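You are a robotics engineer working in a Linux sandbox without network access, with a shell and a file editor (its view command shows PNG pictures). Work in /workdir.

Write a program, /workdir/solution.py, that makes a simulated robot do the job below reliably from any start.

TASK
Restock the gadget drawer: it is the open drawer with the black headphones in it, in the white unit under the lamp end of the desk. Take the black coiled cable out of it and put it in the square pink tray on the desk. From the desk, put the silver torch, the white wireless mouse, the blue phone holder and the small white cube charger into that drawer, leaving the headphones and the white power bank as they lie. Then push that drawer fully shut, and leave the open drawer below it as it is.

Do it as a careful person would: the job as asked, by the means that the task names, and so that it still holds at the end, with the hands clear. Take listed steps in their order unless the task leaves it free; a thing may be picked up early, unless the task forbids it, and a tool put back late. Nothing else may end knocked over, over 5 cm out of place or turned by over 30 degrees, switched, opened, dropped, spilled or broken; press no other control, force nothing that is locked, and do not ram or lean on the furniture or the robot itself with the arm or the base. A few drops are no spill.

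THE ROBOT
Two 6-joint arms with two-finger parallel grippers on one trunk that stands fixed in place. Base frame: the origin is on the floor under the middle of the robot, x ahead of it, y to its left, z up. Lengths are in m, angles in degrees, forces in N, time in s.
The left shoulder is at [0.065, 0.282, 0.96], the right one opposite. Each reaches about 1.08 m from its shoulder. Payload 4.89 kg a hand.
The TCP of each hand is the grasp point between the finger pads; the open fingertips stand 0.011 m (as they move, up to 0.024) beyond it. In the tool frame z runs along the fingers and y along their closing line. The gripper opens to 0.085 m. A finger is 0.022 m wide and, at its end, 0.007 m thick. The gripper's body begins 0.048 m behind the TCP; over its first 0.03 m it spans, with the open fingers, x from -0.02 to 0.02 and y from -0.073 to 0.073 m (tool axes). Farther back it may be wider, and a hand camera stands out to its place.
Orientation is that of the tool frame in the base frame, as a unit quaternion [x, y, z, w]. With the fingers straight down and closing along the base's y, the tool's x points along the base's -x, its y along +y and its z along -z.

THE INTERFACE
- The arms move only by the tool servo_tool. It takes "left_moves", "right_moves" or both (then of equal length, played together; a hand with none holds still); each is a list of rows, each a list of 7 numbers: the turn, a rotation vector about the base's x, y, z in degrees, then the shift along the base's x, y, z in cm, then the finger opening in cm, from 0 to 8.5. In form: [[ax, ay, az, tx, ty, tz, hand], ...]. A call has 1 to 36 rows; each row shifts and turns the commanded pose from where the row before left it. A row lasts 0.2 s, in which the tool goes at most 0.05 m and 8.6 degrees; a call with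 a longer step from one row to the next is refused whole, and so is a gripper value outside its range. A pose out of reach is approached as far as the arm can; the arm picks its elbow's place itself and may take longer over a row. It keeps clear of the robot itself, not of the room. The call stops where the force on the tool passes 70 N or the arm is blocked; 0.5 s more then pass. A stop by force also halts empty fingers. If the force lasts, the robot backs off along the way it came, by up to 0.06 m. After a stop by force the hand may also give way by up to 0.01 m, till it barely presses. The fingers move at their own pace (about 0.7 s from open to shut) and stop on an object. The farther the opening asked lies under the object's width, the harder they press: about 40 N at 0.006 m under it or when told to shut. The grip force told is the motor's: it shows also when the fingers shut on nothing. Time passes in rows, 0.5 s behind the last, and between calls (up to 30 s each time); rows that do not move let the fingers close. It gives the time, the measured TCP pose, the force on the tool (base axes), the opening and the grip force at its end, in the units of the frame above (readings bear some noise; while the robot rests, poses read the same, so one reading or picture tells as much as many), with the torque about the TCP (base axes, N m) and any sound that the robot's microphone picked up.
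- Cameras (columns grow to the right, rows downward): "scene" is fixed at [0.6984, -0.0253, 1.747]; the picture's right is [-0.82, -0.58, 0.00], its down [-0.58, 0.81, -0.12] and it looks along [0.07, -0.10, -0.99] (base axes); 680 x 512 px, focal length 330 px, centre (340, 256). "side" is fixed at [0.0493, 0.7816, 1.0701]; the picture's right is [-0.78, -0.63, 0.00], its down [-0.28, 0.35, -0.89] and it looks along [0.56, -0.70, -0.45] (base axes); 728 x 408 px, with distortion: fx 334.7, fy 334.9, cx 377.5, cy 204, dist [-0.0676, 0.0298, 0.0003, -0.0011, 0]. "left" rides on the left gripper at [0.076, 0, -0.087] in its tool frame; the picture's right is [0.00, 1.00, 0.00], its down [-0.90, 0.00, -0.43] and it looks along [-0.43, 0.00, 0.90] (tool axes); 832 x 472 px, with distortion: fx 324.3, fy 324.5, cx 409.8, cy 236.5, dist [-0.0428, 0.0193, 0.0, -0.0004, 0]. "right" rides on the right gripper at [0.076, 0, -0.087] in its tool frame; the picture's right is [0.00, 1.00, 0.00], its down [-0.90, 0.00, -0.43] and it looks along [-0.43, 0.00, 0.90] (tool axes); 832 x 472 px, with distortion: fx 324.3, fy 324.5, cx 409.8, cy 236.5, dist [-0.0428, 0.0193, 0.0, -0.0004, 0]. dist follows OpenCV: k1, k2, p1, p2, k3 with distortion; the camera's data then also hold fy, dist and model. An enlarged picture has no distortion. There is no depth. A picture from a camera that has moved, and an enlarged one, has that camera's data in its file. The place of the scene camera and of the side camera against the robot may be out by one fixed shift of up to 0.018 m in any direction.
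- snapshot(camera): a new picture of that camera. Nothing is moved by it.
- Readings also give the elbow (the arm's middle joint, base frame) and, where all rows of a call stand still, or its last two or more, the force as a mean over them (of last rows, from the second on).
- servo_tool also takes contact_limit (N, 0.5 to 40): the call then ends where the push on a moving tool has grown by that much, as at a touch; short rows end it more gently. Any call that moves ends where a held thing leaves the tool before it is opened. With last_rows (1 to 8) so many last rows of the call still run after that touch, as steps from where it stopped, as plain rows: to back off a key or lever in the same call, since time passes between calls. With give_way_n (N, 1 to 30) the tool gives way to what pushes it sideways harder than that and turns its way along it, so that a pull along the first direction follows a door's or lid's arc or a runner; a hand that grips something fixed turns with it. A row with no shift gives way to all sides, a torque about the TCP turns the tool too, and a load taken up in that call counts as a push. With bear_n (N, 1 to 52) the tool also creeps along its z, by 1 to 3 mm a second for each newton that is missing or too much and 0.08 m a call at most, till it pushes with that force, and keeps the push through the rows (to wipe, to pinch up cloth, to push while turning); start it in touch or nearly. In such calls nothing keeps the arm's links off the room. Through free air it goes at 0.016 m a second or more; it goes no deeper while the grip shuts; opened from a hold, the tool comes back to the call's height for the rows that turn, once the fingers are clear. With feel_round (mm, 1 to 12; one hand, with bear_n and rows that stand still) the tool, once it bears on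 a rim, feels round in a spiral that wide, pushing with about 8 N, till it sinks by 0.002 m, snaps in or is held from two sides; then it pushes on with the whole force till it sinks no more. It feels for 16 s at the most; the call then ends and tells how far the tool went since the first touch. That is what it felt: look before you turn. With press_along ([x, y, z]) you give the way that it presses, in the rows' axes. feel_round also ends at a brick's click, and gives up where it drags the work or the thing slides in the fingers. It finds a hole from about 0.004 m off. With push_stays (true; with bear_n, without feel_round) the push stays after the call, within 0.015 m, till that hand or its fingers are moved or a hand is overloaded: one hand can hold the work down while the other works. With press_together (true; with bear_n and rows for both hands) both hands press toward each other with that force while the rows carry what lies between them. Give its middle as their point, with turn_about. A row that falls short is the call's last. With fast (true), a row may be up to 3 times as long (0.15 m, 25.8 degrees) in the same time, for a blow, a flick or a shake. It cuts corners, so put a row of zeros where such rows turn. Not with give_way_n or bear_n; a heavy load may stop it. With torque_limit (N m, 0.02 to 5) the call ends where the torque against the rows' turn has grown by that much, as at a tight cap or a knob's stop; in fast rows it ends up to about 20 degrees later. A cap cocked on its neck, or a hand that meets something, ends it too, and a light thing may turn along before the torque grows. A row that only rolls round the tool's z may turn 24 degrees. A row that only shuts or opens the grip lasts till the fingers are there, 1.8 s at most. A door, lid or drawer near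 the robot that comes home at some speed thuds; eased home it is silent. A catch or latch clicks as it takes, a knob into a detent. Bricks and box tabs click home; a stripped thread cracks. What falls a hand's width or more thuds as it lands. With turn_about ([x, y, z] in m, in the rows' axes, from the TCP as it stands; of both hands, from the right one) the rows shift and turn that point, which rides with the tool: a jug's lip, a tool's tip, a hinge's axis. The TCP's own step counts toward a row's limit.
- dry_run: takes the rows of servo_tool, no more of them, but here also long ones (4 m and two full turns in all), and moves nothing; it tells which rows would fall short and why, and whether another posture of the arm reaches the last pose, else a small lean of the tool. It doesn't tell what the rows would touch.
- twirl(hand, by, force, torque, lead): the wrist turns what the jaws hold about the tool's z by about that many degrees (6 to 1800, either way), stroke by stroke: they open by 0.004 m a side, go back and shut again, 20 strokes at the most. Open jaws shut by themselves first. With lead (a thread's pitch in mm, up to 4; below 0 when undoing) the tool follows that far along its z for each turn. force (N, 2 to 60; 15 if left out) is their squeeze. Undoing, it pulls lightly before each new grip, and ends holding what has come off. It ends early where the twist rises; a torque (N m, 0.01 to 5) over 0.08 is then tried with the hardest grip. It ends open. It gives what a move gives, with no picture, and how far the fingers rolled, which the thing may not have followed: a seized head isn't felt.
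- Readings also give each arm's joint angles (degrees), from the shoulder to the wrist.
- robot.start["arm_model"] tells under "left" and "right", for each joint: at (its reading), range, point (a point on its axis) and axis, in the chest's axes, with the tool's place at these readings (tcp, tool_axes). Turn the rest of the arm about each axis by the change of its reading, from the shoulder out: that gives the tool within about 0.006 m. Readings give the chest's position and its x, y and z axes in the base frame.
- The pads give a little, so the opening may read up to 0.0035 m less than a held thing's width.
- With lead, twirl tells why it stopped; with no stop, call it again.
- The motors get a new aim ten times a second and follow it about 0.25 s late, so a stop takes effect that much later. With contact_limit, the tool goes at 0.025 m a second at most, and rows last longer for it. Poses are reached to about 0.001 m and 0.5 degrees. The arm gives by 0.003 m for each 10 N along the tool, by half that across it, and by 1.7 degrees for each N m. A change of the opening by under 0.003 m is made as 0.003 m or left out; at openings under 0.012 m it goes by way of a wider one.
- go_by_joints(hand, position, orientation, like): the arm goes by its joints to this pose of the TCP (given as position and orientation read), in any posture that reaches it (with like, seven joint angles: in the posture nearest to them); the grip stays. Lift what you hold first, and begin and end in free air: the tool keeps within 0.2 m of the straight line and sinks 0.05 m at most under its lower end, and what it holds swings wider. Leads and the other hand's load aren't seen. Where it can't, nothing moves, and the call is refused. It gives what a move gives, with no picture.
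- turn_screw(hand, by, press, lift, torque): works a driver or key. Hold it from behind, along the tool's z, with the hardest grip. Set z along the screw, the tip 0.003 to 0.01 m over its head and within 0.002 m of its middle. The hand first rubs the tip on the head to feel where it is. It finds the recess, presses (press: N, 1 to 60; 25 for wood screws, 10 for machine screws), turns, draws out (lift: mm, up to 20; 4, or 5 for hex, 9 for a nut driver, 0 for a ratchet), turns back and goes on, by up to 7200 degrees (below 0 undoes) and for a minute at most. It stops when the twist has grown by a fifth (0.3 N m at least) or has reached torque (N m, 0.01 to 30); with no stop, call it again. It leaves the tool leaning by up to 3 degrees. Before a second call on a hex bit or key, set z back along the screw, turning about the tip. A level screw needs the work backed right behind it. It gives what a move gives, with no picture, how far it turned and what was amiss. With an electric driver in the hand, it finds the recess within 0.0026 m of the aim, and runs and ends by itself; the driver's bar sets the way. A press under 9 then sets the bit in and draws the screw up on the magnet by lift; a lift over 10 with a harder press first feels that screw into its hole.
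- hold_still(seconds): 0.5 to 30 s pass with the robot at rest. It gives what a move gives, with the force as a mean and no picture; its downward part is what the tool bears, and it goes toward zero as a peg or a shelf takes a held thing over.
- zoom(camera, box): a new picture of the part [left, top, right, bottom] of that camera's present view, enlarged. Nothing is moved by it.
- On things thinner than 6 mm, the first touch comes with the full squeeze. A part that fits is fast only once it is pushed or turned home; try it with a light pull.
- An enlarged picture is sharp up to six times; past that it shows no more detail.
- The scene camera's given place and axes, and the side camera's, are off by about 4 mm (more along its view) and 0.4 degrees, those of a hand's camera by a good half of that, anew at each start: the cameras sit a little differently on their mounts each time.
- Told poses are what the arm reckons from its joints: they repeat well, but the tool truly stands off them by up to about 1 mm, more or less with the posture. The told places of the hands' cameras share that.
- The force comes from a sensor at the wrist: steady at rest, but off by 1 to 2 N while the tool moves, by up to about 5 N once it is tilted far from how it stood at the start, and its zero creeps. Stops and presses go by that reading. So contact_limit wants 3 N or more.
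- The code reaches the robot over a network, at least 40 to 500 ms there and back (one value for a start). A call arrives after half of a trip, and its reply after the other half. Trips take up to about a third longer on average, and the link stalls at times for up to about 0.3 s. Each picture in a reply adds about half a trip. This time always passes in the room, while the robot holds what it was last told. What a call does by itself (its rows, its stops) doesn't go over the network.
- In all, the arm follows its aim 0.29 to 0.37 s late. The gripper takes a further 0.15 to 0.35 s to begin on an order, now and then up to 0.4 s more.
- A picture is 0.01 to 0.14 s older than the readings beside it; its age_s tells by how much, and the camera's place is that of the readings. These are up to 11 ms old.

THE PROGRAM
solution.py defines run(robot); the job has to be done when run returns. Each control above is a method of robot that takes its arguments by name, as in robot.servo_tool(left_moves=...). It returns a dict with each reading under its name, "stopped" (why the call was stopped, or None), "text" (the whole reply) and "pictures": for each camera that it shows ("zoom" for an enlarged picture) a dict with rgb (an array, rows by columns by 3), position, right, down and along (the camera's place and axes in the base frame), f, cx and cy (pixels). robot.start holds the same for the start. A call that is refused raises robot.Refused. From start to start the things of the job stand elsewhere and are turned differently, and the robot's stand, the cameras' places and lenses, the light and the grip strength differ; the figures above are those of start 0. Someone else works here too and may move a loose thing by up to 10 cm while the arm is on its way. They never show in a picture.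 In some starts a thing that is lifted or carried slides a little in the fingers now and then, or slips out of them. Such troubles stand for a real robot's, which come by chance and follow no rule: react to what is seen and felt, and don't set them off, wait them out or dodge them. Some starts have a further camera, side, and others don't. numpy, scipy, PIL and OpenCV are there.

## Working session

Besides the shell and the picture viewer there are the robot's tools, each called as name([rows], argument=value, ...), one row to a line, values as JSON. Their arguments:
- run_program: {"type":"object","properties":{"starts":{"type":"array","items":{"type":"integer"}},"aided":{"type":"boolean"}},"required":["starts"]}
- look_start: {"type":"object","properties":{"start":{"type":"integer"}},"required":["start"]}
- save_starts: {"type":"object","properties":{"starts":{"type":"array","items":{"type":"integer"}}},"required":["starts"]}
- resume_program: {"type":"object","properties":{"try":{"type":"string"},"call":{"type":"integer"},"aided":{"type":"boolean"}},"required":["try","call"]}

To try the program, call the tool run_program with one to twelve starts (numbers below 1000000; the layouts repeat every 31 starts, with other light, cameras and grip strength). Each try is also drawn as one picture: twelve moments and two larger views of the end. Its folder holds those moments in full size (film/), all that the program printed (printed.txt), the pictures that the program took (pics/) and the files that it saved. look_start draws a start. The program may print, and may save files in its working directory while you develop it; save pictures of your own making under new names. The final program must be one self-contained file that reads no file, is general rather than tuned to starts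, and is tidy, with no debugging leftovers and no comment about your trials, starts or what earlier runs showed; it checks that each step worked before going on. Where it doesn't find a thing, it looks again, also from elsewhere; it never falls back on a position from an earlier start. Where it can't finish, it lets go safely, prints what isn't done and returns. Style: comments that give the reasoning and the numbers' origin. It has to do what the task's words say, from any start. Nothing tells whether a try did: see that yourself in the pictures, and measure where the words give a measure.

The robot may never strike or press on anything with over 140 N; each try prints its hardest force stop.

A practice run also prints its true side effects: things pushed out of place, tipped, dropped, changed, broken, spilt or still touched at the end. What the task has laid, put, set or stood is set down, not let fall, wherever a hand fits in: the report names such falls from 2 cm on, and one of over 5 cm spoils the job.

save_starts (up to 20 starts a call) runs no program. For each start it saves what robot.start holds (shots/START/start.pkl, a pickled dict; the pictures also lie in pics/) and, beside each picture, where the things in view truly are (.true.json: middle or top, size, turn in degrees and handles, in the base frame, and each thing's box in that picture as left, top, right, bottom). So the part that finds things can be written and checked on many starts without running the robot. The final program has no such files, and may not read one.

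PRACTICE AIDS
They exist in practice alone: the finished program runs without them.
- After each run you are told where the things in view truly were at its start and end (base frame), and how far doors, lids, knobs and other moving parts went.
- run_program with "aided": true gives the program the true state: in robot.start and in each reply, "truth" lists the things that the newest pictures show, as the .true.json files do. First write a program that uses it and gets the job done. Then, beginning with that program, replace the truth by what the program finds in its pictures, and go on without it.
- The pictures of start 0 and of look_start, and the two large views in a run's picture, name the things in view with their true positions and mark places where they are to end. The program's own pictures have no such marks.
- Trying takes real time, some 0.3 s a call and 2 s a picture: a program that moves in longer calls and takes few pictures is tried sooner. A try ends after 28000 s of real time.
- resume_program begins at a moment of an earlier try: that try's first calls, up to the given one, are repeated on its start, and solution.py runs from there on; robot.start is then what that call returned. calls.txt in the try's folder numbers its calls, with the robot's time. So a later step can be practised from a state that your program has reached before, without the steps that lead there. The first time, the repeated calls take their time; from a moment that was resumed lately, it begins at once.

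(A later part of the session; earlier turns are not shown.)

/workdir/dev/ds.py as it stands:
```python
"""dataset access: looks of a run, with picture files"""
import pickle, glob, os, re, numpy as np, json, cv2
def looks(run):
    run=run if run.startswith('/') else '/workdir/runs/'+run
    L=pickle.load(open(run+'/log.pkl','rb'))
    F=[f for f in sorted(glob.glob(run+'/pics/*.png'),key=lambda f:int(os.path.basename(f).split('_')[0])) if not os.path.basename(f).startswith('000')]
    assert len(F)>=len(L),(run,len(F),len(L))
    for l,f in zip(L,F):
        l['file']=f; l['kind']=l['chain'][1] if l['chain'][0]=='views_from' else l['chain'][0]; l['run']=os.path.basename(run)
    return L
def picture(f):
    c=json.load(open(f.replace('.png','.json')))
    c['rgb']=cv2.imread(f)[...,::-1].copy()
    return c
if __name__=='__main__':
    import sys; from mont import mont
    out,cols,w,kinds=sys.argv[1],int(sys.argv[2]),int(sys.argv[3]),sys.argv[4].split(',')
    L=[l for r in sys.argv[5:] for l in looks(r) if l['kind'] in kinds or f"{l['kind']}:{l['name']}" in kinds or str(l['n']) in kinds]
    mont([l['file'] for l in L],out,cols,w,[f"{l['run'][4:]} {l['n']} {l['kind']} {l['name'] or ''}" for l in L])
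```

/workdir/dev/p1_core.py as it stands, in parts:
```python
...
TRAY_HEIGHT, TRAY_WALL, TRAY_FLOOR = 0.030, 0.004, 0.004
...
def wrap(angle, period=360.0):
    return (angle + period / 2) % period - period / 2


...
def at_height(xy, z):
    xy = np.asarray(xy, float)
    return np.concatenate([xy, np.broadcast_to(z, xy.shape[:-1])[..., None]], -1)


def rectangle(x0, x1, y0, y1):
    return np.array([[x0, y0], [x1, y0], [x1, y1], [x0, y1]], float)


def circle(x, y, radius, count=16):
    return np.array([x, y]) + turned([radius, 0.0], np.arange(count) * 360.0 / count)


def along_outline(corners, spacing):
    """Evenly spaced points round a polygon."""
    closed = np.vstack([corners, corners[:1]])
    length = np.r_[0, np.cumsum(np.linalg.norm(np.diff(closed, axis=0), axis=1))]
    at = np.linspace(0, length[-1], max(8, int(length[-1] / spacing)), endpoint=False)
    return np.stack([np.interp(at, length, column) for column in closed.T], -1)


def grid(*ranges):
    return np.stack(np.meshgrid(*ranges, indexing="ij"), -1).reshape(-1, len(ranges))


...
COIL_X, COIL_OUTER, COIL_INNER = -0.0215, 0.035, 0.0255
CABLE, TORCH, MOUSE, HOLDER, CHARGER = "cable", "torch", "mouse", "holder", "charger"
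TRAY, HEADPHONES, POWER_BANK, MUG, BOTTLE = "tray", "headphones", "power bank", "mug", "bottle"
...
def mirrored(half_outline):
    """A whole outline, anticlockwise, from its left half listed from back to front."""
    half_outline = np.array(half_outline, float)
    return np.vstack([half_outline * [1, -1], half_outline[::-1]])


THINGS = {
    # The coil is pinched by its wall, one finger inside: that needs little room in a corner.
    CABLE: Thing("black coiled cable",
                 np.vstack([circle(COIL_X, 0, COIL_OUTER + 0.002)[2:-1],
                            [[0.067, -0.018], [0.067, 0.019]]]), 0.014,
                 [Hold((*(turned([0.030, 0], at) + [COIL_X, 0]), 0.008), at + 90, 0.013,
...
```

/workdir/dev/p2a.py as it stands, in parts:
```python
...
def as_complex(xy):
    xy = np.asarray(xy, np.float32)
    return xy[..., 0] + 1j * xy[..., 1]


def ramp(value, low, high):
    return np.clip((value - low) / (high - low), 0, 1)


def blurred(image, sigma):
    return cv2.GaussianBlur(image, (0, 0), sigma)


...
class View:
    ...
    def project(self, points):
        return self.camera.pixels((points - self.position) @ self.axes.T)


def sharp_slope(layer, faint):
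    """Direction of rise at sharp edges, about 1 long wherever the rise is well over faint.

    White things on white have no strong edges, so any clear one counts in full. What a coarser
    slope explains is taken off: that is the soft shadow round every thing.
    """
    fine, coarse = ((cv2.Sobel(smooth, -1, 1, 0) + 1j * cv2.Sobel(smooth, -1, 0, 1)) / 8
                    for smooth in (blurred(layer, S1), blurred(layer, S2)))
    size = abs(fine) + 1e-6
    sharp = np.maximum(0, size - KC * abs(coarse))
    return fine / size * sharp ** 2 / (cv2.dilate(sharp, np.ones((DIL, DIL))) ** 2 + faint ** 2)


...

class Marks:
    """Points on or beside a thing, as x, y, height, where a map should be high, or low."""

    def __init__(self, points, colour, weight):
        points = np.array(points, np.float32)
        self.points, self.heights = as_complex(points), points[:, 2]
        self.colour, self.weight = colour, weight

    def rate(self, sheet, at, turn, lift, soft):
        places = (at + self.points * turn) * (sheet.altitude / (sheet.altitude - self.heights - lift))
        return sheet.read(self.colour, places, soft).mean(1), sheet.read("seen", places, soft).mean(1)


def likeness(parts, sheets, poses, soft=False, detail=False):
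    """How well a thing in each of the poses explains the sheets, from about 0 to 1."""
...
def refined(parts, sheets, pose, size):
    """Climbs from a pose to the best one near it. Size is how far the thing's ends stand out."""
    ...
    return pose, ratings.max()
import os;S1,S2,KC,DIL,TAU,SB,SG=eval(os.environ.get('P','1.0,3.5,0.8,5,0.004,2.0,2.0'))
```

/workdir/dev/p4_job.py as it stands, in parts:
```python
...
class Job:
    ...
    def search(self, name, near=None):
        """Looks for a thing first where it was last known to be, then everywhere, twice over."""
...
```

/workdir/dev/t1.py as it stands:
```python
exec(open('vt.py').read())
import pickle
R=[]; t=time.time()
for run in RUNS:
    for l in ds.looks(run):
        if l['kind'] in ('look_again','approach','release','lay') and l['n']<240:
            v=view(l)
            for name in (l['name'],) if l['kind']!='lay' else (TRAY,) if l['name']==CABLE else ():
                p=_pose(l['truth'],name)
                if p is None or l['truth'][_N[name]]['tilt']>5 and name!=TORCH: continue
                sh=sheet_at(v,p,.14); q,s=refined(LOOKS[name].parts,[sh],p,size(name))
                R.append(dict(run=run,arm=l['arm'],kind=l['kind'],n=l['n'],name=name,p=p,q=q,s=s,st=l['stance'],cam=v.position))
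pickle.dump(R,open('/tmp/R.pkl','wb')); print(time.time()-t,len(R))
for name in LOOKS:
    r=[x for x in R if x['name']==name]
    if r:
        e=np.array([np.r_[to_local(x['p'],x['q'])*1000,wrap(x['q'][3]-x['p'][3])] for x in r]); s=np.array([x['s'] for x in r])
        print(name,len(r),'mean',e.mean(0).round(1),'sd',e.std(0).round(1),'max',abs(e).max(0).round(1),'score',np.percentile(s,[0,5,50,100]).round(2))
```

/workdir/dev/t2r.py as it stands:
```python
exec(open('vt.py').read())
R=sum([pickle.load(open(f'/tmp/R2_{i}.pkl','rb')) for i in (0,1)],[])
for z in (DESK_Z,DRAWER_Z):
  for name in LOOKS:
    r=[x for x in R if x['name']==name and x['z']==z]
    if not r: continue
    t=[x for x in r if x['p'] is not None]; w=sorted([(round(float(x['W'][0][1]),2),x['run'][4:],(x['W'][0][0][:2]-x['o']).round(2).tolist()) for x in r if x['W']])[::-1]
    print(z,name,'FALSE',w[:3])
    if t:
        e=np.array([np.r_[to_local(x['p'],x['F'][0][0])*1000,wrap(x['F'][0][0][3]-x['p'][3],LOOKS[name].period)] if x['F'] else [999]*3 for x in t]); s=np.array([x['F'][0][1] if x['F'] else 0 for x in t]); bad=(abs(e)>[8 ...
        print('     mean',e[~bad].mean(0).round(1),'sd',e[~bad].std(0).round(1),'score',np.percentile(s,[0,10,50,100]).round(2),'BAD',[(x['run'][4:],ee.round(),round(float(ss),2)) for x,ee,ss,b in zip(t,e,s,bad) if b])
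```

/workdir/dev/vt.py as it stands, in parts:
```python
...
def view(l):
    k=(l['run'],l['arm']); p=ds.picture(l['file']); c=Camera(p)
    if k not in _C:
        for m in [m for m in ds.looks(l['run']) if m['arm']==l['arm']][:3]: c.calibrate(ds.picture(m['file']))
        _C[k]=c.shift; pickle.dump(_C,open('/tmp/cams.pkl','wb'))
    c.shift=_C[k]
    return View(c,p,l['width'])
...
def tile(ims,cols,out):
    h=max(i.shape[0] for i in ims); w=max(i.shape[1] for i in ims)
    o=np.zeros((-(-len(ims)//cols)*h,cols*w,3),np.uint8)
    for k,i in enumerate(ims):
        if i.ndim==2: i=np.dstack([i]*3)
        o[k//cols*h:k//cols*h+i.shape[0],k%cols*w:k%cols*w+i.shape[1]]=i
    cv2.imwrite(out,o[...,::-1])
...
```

View /workdir/v/b.png

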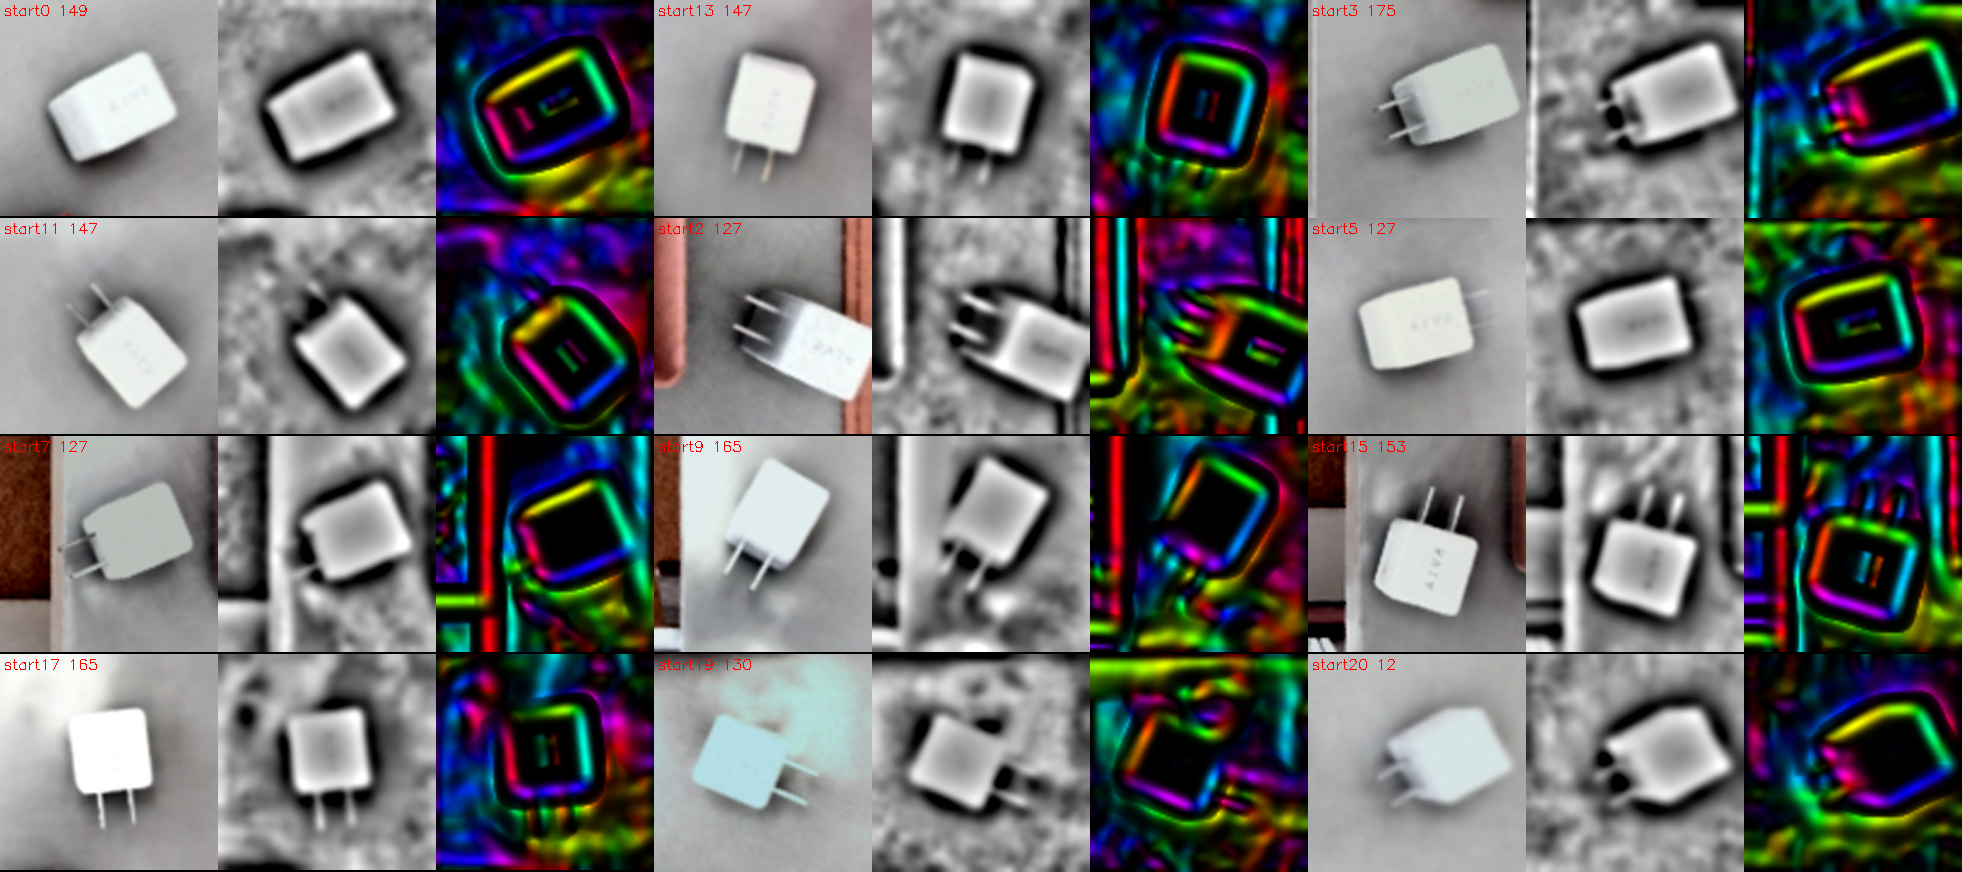

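View /workdir/v/a.png

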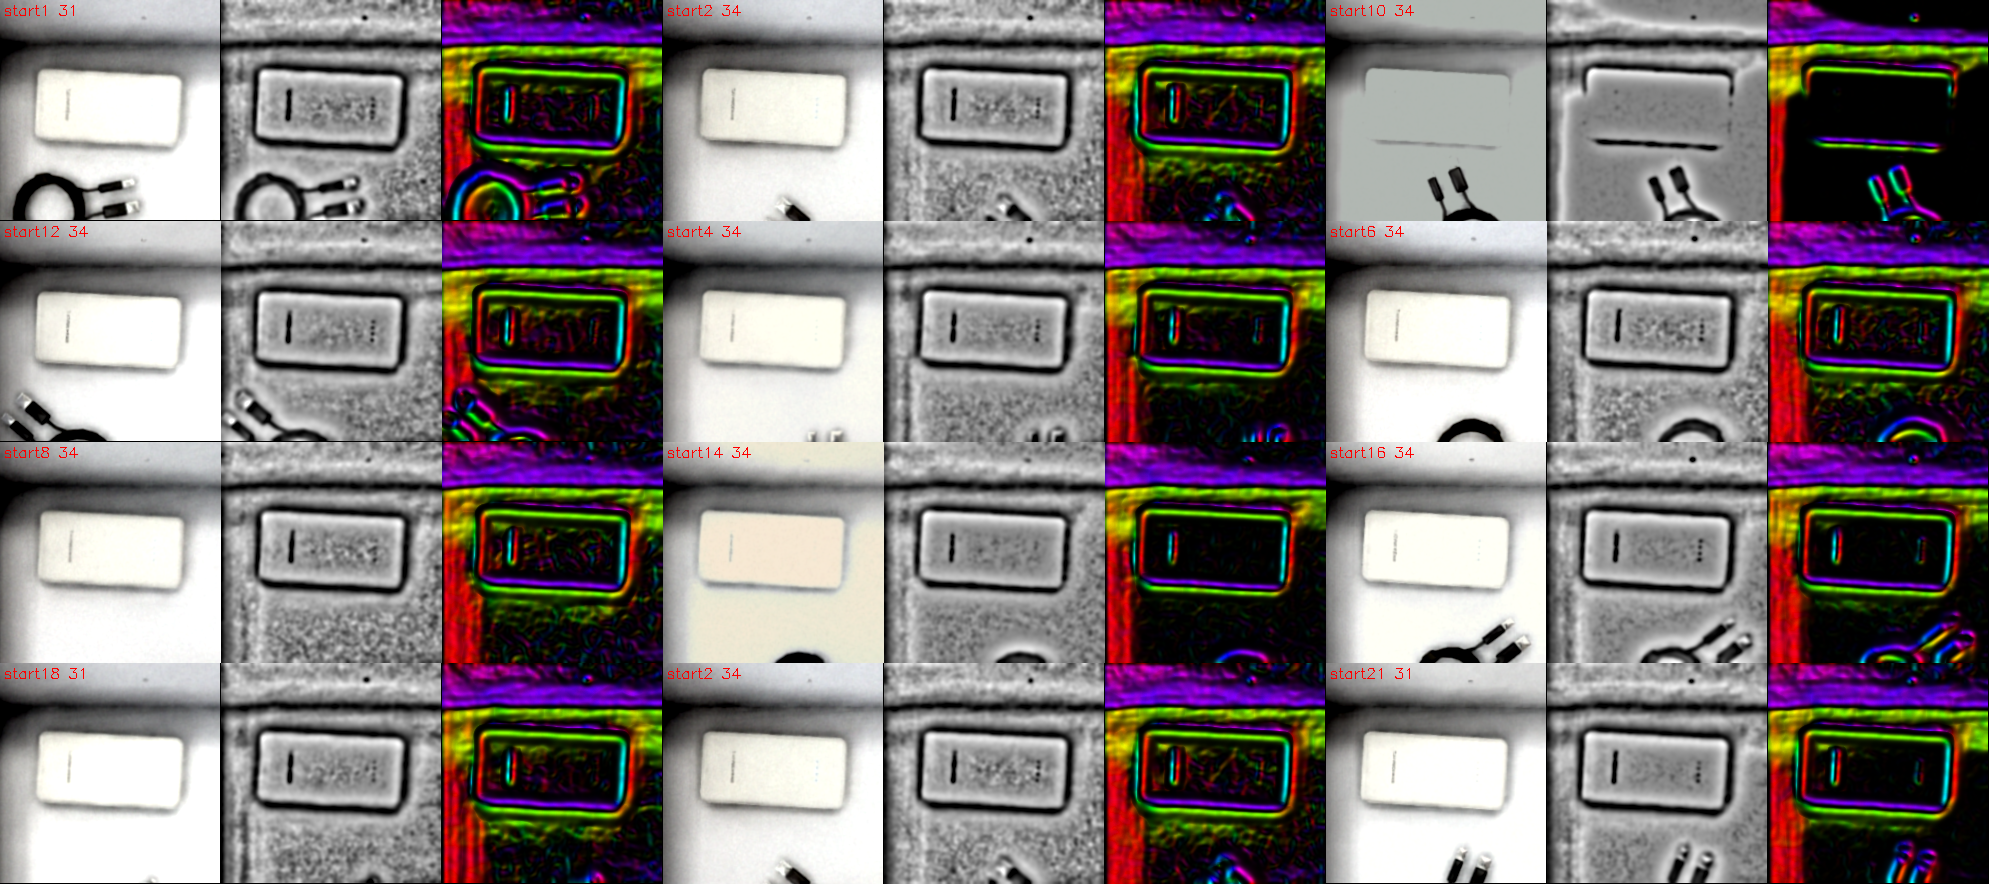

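```bash
cd /workdir/dev; export OMP_NUM_THREADS=1; cp p2a.py p2a_old.py; cp p2b.py p2b_old.py; python3 - <<'E'
s=open('p2a.py').read()
i=s.index('def sharp_slope'); 
s=s[:i]+'''def slope(layer, sigma, faint):
    """Direction of rise at edges, about 1 long wherever the rise is well over faint.

    White things on white have no strong edges, so any clear one counts in full. The part of a
    rise that is much wider than sigma is taken off: that is the soft shadow round every thing.
    """
    band = blurred(layer, sigma) - KC * blurred(layer, S2 * sigma)
    rise = (cv2.Sobel(band, -1, 1, 0) + 1j * cv2.Sobel(band, -1, 0, 1)) * (sigma / 8)
    size = abs(rise)
    around = cv2.dilate(size, np.ones((1 + 2 * int(DIL * sigma),) * 2))
    return rise * size / (around ** 2 + faint ** 2)


class Sheet:
    """A view laid flat on a level plane, a pixel to the millimetre, as maps of what is seen."""
    PIXEL = 0.001

    def __init__(self, view, z, low, high):
        self.z, self.corner = z, as_complex(low)
        self.nadir, self.altitude = as_complex(view.position), np.float32(view.position[2] - z)
        x, y = np.meshgrid(*(np.arange(a, b, self.PIXEL) for a, b in zip(low, high)))
        where = view.project(np.stack([x, y, np.full_like(x, z)], -1))
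        rgb = cv2.remap(view.rgb, where, None, cv2.INTER_LINEAR, borderMode=cv2.BORDER_REPLICATE)
        seen = cv2.erode(cv2.remap(view.unhidden, where, None, cv2.INTER_NEAREST), np.ones((5, 5)))
        grey, warmth = rgb.mean(2), rgb[..., 0] - rgb[..., 2]
        closed = cv2.morphologyEx(grey, cv2.MORPH_CLOSE, np.ones((9, 9)))
        opened = cv2.morphologyEx(grey, cv2.MORPH_OPEN, np.ones((5, 5)))
        band = blurred(grey, 1.5) - blurred(grey, 7)
        red, green, blue = cv2.split(blurred(rgb, 0.8))
        top = np.maximum(np.maximum(red, green), blue)
        scale = top + 0.1
        maps = dict(
            seen=np.ones_like(seen),
            glow=np.clip(band / (np.sqrt(blurred(band * band, 6)) + 0.008), -1, 1),
            seam=blurred(ramp(1 - grey / (closed + 0.01), 0.06, 0.25), 0.7),
            glint=blurred(ramp(grey - opened, 0.012, 0.05), 0.7),
            dark=ramp(top, 0.62, 0.42),
            tint=ramp((top - np.minimum(np.minimum(red, green), blue)) / scale, 0.09, 0.17),
            blue=ramp((blue - red) / scale, 0.2, 0.35),
            pink=ramp((red - green) / scale, 0.07, 0.16),
            green=ramp((green - np.maximum(red, blue)) / scale, 0.06, 0.16))
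        # The soft maps let a rough search, in steps of some millimetres, still find things.
        self.maps = {}
        for soft, sigma in ((False, S1), (True, SB)):
            layers = {name: blurred(layer, 2) if soft else layer for name, layer in maps.items()}
            brighter, warmer = slope(grey, sigma, TAU), slope(warmth, sigma, 2 * TAU)
            layers.update(brighter=brighter, darker=-brighter, warmer=warmer, cooler=-warmer,
                          busy=ramp(cv2.dilate(abs(brighter), np.ones((3, 3))), 0.4, 0.8))
            self.maps.update({(name, soft): layer * seen for name, layer in layers.items()})
        self.rgb = rgb

    def mean_near(self, name, side, places):
        """A map's mean in squares round some places."""
        if (name, side) not in self.maps:
            self.maps[name, side] = cv2.blur(self.maps[name, False], (int(side / self.PIXEL),) * 2)
        padded = np.pad(places, (0, -len(places) % 100)).reshape(-1, 100)     # for cv2.remap
        return self.read(name, padded, side).ravel()[:len(places)]

    def vote(self, places):
        """How much this view counts at some places: near views count most."""
        places = places - self.nadir
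        return (0.02 + self.mean_near("seen", 0.04, places)) / (abs(places) ** 2 + self.altitude ** 2) ** 2

    def read(self, name, places, soft=False):
        """A map's values at a table of places, given from the point under the camera."""
        layer = self.maps[name, soft]
        where = ((places + (self.nadir - self.corner)) * (1 / self.PIXEL)).astype(np.complex64)
        values = cv2.remap(layer[..., None].view(np.float32), where[..., None].view(np.float32),
                           None, cv2.INTER_LINEAR)
        return values.view(layer.dtype).reshape(places.shape)


def dotted(corners, spacing):
    """Points along a line, and the normals on its right: outward, if it runs anticlockwise."""
    corners = as_complex(corners)
    sides = np.diff(corners)
    ends = np.cumsum(abs(sides))
    count = max(2, round(ends[-1] / spacing))
    at = (np.arange(count, dtype=np.float32) + 0.5) / count * ends[-1]
    side = np.searchsorted(ends, at)
    direction = sides[side] / abs(sides[side])
    return corners[1:][side] - (ends[side] - at) * direction, -1j * direction


class Rim:
    """Lines of a thing's silhouette, and how the picture changes in crossing them inward.

    Its profile lists (inset, height) pairs; the camera sees whichever stands out farthest.
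    """

    def __init__(self, lines, profile, change, weight, spacing=0.005):
        self.points, self.normals = np.hstack([dotted(corners, spacing) for corners in lines])
        self.profile, self.change, self.weight = np.array(profile, np.float32), change, weight

    def rate(self, sheet, at, turn, lift, soft):
        thin = slice(None, None, 2 if soft and len(self.points) > 16 else 1)
        normal, foot = self.normals[thin] * turn, at + self.points[thin] * turn
        out = (foot * normal.conj()).real
        rim = farthest = None
        for inset, height in self.profile:
            zoom = sheet.altitude / (sheet.altitude - height - lift)
            layer, reach = (foot - inset * normal) * zoom, (out - inset) * zoom
            rim = layer if rim is None else np.where(reach > farthest, layer, rim)
            farthest = reach if farthest is None else np.maximum(reach, farthest)
        rating = -(sheet.read(self.change, rim, soft) * normal.conj()).real
        return rating.mean(1), sheet.read("seen", rim, soft).mean(1)


'''+s[s.index('class Marks'):]
s=s.replace("S1,S2,KC,DIL,TAU,SB,SG=eval(os.environ.get('P','1.0,3.5,0.8,5,0.004,2.0,2.0'))","S1,S2,KC,DIL,TAU,SB=eval(os.environ.get('P','1.2,3,0.9,2,0.004,2.4'))")
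open('p2a.py','w').write(s)
E
cat > p2b.py <<'E'


def line(corners, spacing=0.004):
    """Points along a line of (x, y, height) corners."""
    corners = np.array(corners, float)
    length = np.r_[0, np.cumsum(np.linalg.norm(np.diff(corners, axis=0), axis=1))]
    at = np.linspace(0, length[-1], 2 + int(length[-1] / spacing))
    return np.stack([np.interp(at, length, column) for column in corners.T], -1)


def both_sides(points):
    return np.vstack([points, np.array(points) * [1, -1, 1]])


def loop(corners):
    return [np.vstack([corners, corners[:1]])]


def flanks(left):
    """The two sides of a thing, from the left one listed from back to front."""
    return np.split(mirrored(left), 2)


def upright(low, high):
    return [(0, low), (0, high)]


def round_bar(radius, axis):
    return [(radius * (1 - np.cos(a)), axis + radius * np.sin(a)) for a in np.radians([-35, 0, 35])]


@dataclass
class Looks:
    """How a thing appears. The hint (map, side of a square, least mean) limits the search."""
    parts: list
    hint: tuple
    least: float              # likeness from which it counts as seen
    period: float = 360.0     # it looks the same after this turn


MOUSE_BASE = mirrored([[-0.053, 0.006], [-0.048, 0.018], [-0.042, 0.024], [-0.030, 0.030], [-0.015, 0.032],
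                       [0.006, 0.030], [0.030, 0.029], [0.042, 0.026], [0.050, 0.019], [0.053, 0.008]])
MOUSE_SHELL = both_sides(line([(-0.034, 0.005, 0.030), (-0.018, 0.010, 0.034), (0.0, 0.014, 0.031),
                               (0.040, 0.014, 0.019)], 0.01))
TORCH_BACK = line([(-0.075, 0, 0.029), (-0.015, 0, 0.033), (0.04, 0, 0.04)], 0.02)
CHARGER_TOP = grid([-0.002, 0.016], [-0.008, 0.008], [0.026])
LOOKS = {
    CABLE: Looks([
        Rim(loop(circle(COIL_X, 0, COIL_OUTER, 32)), upright(0.003, 0.011), "darker", 0.3, 0.007),
        Rim(loop(circle(COIL_X, 0, COIL_INNER, 32)[::-1]), upright(0.003, 0.011), "darker", 0.25, 0.007),
        Rim(loop(rectangle(0.031, 0.055, 0.0055, 0.0175)) + loop(rectangle(0.031, 0.055, -0.0165, -0.0085)),
            upright(0.002, 0.008), "darker", 0.3, 0.006),
        Marks(at_height(circle(COIL_X, 0, 0.030, 8), 0.008), "dark", 0.1),
        Marks(grid([0.037, 0.049], [0.0115, -0.0125], [0.006]), "dark", 0.15)],
        ("dark", 0.04, 0.06), 0.25),
    TORCH: Looks([
        Rim(flanks([(-0.080, 0.0145), (0.020, 0.0145)]), round_bar(0.0145, 0.018), "brighter", 0.35, 0.007),
        Rim(flanks([(0.024, 0.015), (0.046, 0.0215), (0.080, 0.0215)]), round_bar(0.02, 0.022), "brighter", 0.2, 0.007),
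        Rim([[(-0.083, 0.009), (-0.083, -0.009)]], upright(0.004, 0.026), "brighter", 0.08),
        Rim([[(0.082, -0.013), (0.082, 0.013)]], upright(0.004, 0.040), "brighter", 0.04),
        Marks(TORCH_BACK, "glow", 0.15),
        Marks(both_sides(line([(-0.075, 0.018, 0.016), (0.02, 0.018, 0.02)], 0.02)), "glow", -0.15),
        Marks(grid([0.053, 0.059, 0.065], [-0.009, 0.009], [0.042]), "seam", 0.1),
        Marks([(0.003, 0.003, 0.036), (0.012, 0.003, 0.036)], "dark", 0.1),
        Marks(TORCH_BACK, "tint", -0.6)],
        ("busy", 0.04, 0.1), 0.25),
    MOUSE: Looks([
        Rim(loop(MOUSE_BASE), [(0, 0.004), (0, 0.010), (0.006, 0.022)], "brighter", 0.2, 0.007),
        Marks(both_sides(np.vstack([
            line([(-0.034, 0.0255, 0.020), (-0.018, 0.0285, 0.023), (0.007, 0.026, 0.022)], 0.008),
            line([(-0.043, 0.003, 0.022), (-0.041, 0.010, 0.022), (-0.030, 0.020, 0.026)], 0.008),
            line([(0.013, 0.0225, 0.024), (0.036, 0.022, 0.018)], 0.008)])), "seam", 0.4),
        Marks(both_sides(line([(-0.005, 0.001, 0.034), (0.0, 0.0045, 0.034), (0.018, 0.0065, 0.030),
                               (0.036, 0.0055, 0.022)], 0.008)), "seam", 0.25),
        Marks([(0.004, 0, 0.034), (0.010, 0, 0.032), (0.023, 0, 0.030), (0.032, 0, 0.026),
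               (0.040, 0, 0.021), (0.048, 0, 0.016)], "seam", 0.25),
        Marks(MOUSE_SHELL, "seam", -0.6),
        Marks(MOUSE_SHELL, "dark", -1.0),
        Marks(MOUSE_SHELL[::3], "tint", -0.6)],
        ("seam", 0.04, 0.08), 0.3),
    HOLDER: Looks([Rim(loop(THINGS[HOLDER].outline), upright(0, 0.023), "cooler", 0.7),
                   Marks(grid([-0.018, 0, 0.018], [-0.012, 0.012], [0.012]), "blue", 0.3)],
                  ("blue", 0.02, 0.4), 0.3, 180),
    CHARGER: Looks([
        Rim(loop(rectangle(-0.008, 0.022, -0.014, 0.014)), upright(0.002, 0.024), "brighter", 0.7, 0.003),
        Marks(grid([-0.015, -0.018, -0.021], [-0.0063, 0.0063], [0.014]), "glint", 0.2),
        Marks(grid([-0.015, -0.018, -0.021], [0], [0.014]), "glint", -0.1),
        Marks(CHARGER_TOP, "glow", 0.2),
        Marks(CHARGER_TOP, "tint", -0.6),
        Marks(CHARGER_TOP, "dark", -0.6),
        Marks(CHARGER_TOP, "seam", -0.3)],
        ("busy", 0.05, 0.05), 0.25),
    TRAY: Looks([Rim(loop(THINGS[TRAY].outline), [(0.004, 0), (0, TRAY_HEIGHT)], "warmer", 0.8, 0.008),
                 Marks(at_height(along_outline(THINGS[TRAY].outline * 0.85, 0.04), 0.015), "pink", 0.2)],
                ("pink", 0.11, 0.5), 0.3, 180),
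    POWER_BANK: Looks([Rim(loop(THINGS[POWER_BANK].outline), upright(0.003, 0.013), "brighter", 1.0, 0.007),
                       Marks(grid([-0.03, 0, 0.03], [-0.02, 0.02], [0.016]), "busy", -0.3)],
                      ("seen", 0.09, 0.3), 0.2, 180),
}


def size_of(name):
    return np.linalg.norm(THINGS[name].outline, axis=1).max()


def candidates(name, sheets, places, z, most=6):
    """The best few distinct fits of a thing among the places, as (pose, likeness), best first."""
    looks, size = LOOKS[name], size_of(name)
    colour, side, least = looks.hint
    hints = 0
    for sheet in sheets:
        zoom = sheet.altitude / (sheet.altitude - (z - sheet.z) - THINGS[name].height / 2)
        hint = sheet.mean_near(colour, side, (as_complex(places) - sheet.nadir) * zoom)
        hints = hints + sheet.vote(as_complex(places)) * (hint - least)
    places = places[hints > 0]
    turns = np.linspace(0, looks.period, int(np.radians(looks.period) * size / 0.009), endpoint=False)
    poses = np.c_[np.repeat(places, len(turns), 0), np.full(len(places) * len(turns), z), np.tile(turns, len(places))]
    if not len(poses):
        return []
    ratings = np.concatenate([likeness(looks.parts, sheets, part, True)
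                              for part in np.array_split(poses, 1 + len(poses) // 3000)])
    found = []
    for _ in range(most):
        pose = poses[ratings.argmax()]
        found.append(refined(looks.parts, sheets, pose, size))
        ratings[(np.linalg.norm(poses[:, :2] - pose[:2], axis=1) < 0.01)
                & (abs(wrap(poses[:, 3] - pose[3], looks.period)) < 30)] = -1
    return sorted(found, key=lambda fit: -fit[1])
E
(python3 t2.py 0 & python3 t2.py 1; wait); python3 t2r.py; python3 t1.py
```

```text
{'cable': 0.33, 'torch': 4.81, 'mouse': 0.68, 'holder': 0.05, 'charger': 1.28, 'tray': 0.36, 'power bank': 0.2, 'sheet': 1.14}
{'cable': 0.32, 'torch': 4.8, 'mouse': 0.7, 'holder': 0.05, 'charger': 1.28, 'tray': 0.41, 'power bank': 0.19, 'sheet': 1.17}
0.734 cable FALSE [(0.25, 'start11', [1.05, 0.06]), (0.24, 'start6', [1.05, 0.06]), (0.24, 'start18', [1.05, 0.06])]
0.734 torch FALSE [(0.4, 'start2', [0.79, -0.44]), (0.4, 'start11', [0.82, -0.35]), (0.39, 'start2', [0.79, -0.44])]
     mean [ 1.  -1.   0.5] sd [2.1 1.2 0.7] score [0.25 0.39 0.47 0.58] BAD []
0.734 mouse FALSE [(0.4, 'start15', [0.78, -0.37]), (0.36, 'start17', [0.78, -0.2]), (0.35, 'start7', [0.81, -0.23])]
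     mean [ 0.   0.  -0.1] sd [0.8 0.8 0.5] score [0.51 0.53 0.7  0.77] BAD []
0.734 holder FALSE [(0.2, 'start2', [0.79, 0.01]), (0.19, 'start2', [0.79, 0.01]), (0.19, 'start2', [0.79, 0.01])]
     mean [ 0.1 -0.1 -0.5] sd [0.6 0.9 0.5] score [0.7  0.73 0.78 0.82] BAD []
0.734 charger FALSE [(0.37, 'start9', [0.83, -0.48]), (0.37, 'start1', [0.76, -0.09]), (0.34, 'start2', [0.75, -0.5])]
     mean [ 0.6 -0.4 -0.5] sd [0.9 0.8 1. ] score [0.45 0.49 0.61 0.79] BAD [('start0', array([ 15.,   0., 179.]), 0.64), ('start19', array([ 13.,   0., 179.]), 0.58), ('start12', array([  15.,    1., -180.]), 0.6), ('start4', array([  14.,   -1., -179.]), 0.6)]
0.734 tray FALSE [(0.38, 'start9', [0.92, -0.07]), (0.36, 'start8', [0.92, -0.07]), (0.35, 'start5', [0.92, -0.07])]
     mean [-1.7 -0.5 -0. ] sd [0.9 0.7 0.1] score [0.57 0.62 0.67 0.72] BAD []
0.287 cable FALSE [(0.51, 'start3', [0.57, 0.33]), (0.51, 'start13', [0.39, 0.37]), (0.5, 'start20', [0.56, 0.28])]
     mean [1.8 0.4 0.4] sd [1.  1.  0.4] score [0.56 0.68 0.75 0.83] BAD [('start1', array([-0.,  7., 21.]), 0.56)]
0.287 torch FALSE [(0.45, 'start19', [0.38, 0.13]), (0.45, 'start11', [0.38, 0.14]), (0.45, 'start1', [0.38, 0.13])]
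0.287 mouse FALSE [(0.43, 'start15', [0.48, 0.34]), (0.39, 'start18', [0.48, 0.36]), (0.39, 'start11', [0.43, 0.3])]
0.287 holder FALSE []
0.287 charger FALSE [(0.52, 'start2', [0.43, 0.15]), (0.51, 'start4', [0.43, 0.15]), (0.51, 'start2', [0.43, 0.15])]
0.287 power bank FALSE [(0.43, 'start10', [0.43, 0.17]), (0.37, 'start2', [0.5, 0.17]), (0.35, 'start4', [0.46, 0.24])]
     mean [ 0.4 -0.2  0. ] sd [1.  0.8 0.2] score [0.26 0.3  0.5  0.62] BAD [('start0', array([-71.,  18.,  88.]), 0.31), ('start11', array([26.,  0., -0.]), 0.41), ('start7', array([-35.,  -0.,   0.]), 0.35), ('start9', array([-16., 185.,  -2.]), 0.3), ('start15', array([  1., -24.,  -3.]), 0.26), ('start10', array([-20.,  -1.,  -0.]), 0.45), ('start4', array([23.,  0.,  0.]), 0.38), ('start6', array([19., -0., -0.]), 0.39), ('start8', array([-31.,  75.,  -3.]), 0.28)]
25.423791885375977 504
cable 79 mean [2.1 0.2 0.3] sd [1.5 0.8 0.9] max [7.5 3.1 3.3] score [0.36 0.5  0.63 0.77]
torch 145 mean [ 0.8 -0.7  0.5] sd [2.  1.  0.8] max [4.9 3.6 2.6] score [0.36 0.43 0.63 0.8 ]
mouse 114 mean [-0.1  0.1 -0.1] sd [0.9 0.7 0.5] max [2.2 2.  1.5] score [0.6  0.7  0.76 0.83]
holder 65 mean [-0.1  0.1 -0.1] sd [1.1 0.7 0.6] max [3.  2.  1.9] score [0.65 0.73 0.81 0.84]
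charger 77 mean [ 0.6 -0.2  0.2] sd [1.1 0.8 0.9] max [3.5 2.2 4.3] score [0.39 0.53 0.78 0.91]
tray 24 mean [-0.6  0.4 -0. ] sd [1.8 1.1 0.2] max [6.  2.5 0.6] score [0.41 0.43 0.59 0.78]
```

```bash
cd /workdir/dev; export OMP_NUM_THREADS=1; python3 ds.py ../v/a.png 4 500 find_furniture,survey_drawer 011_start10 010_start2 012_start14 012_start19 010_start13
```

```text
(no output)
```

View /workdir/v/a.png

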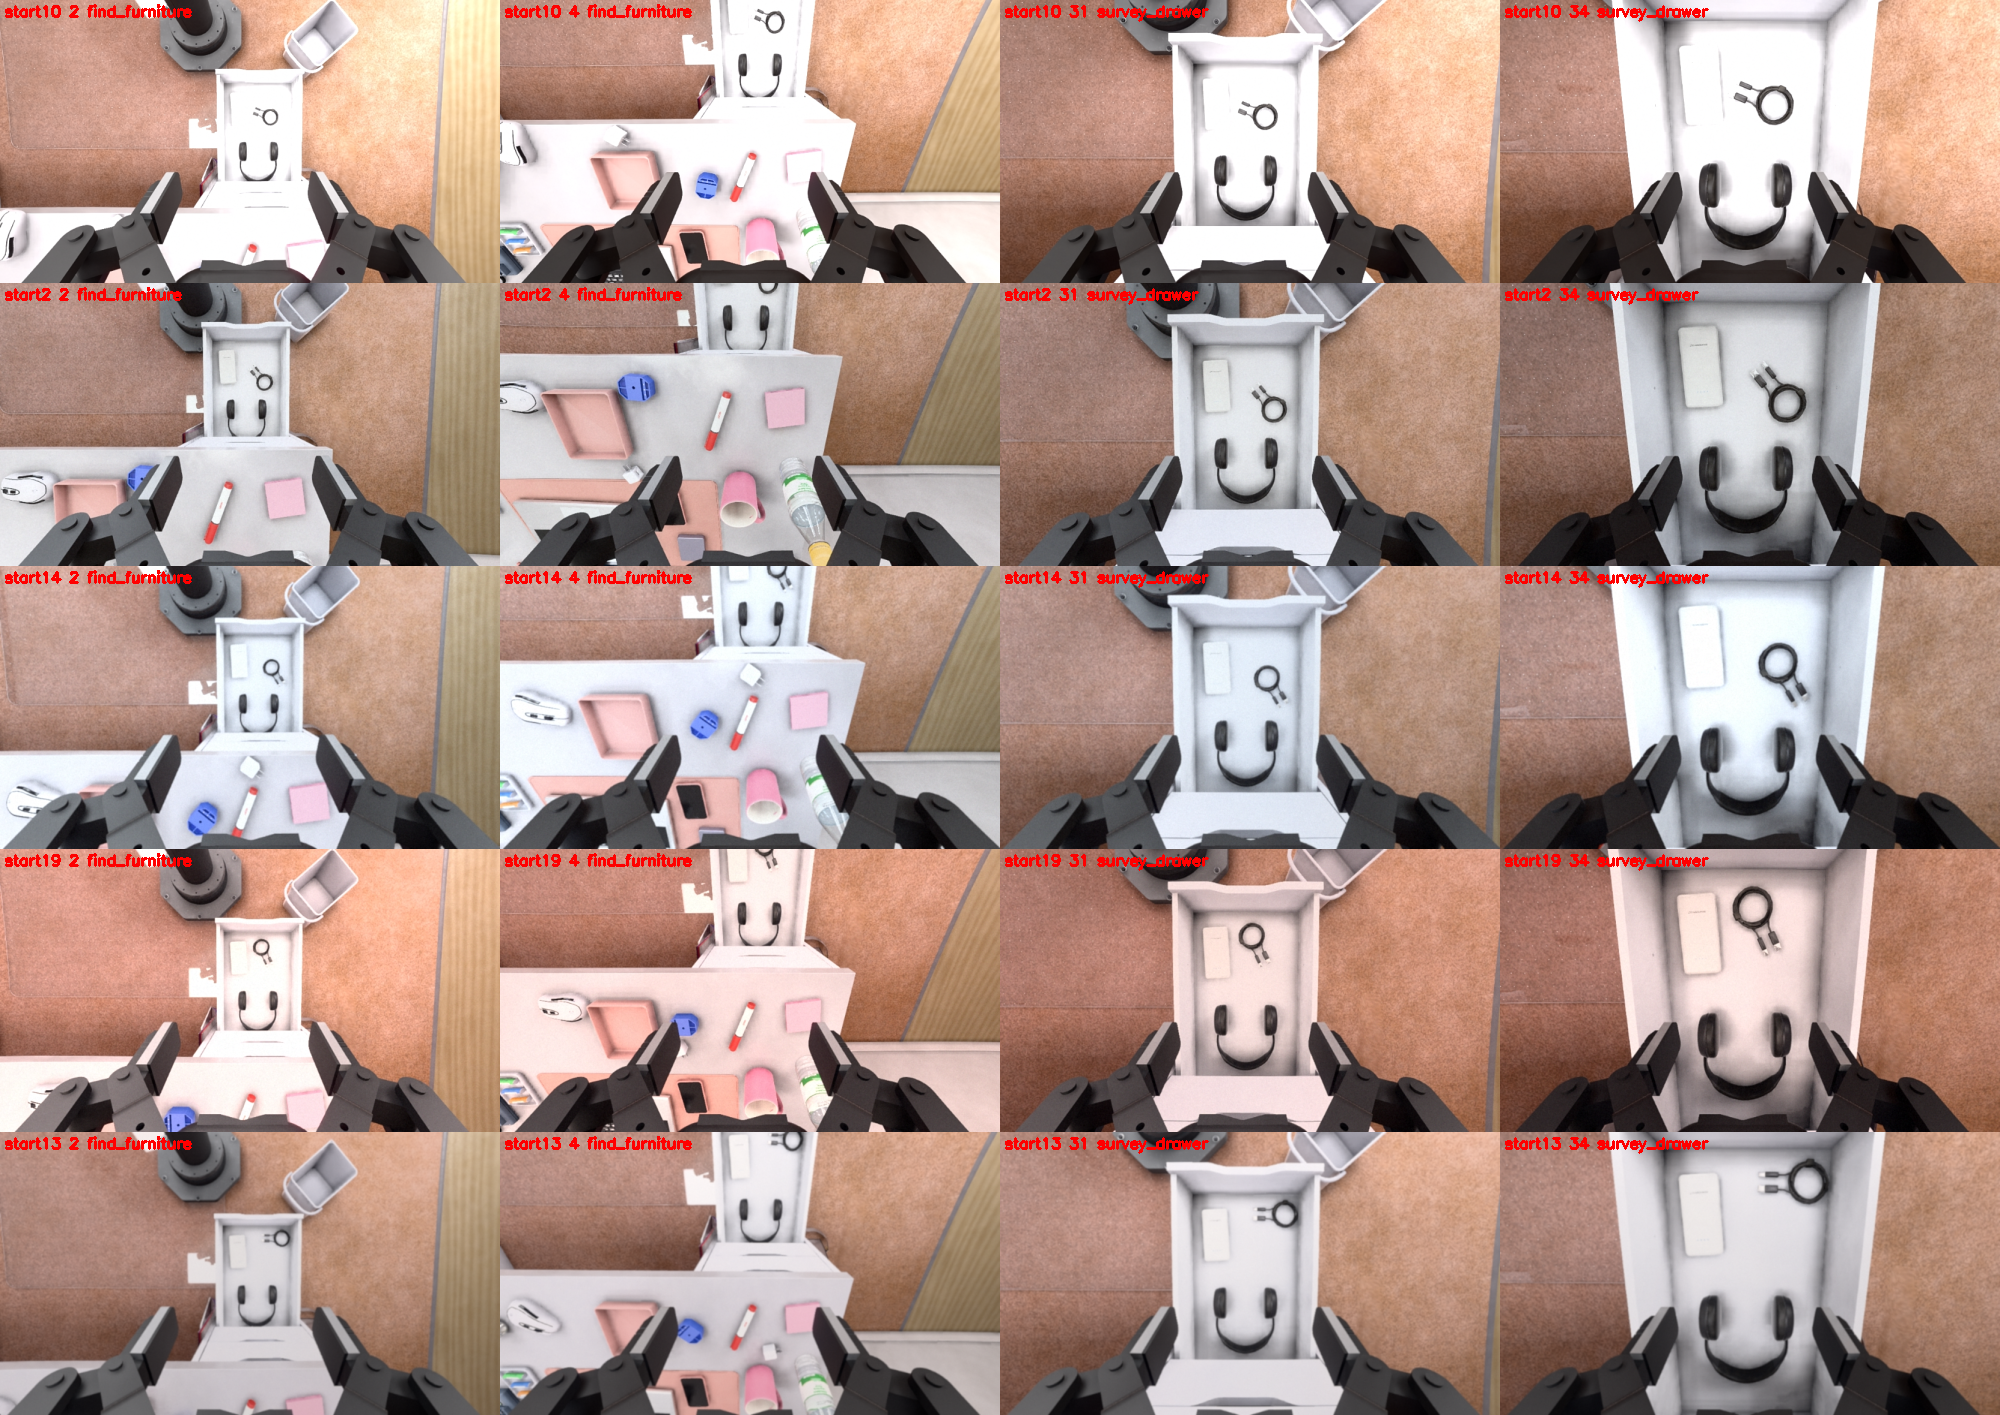

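```bash
cd /workdir/dev; export OMP_NUM_THREADS=1; python3 ds.py ../v/a.png 3 660 shut_drawer,lay:cable,release:cable 011_start10 010_start2 012_start14 010_start13; grep -h "drawer now" ../runs/01*/trace.txt | sort | uniq -c | head
```

```text
      7 drawer now [('left unit middle drawer', -0.0), ('watch band box lid', -0.0), ('left unit second drawer', 0.4013)]
     10 drawer now [('left unit middle drawer', 0.0), ('watch band box lid', -0.0), ('left unit second drawer', 0.4013)]
```

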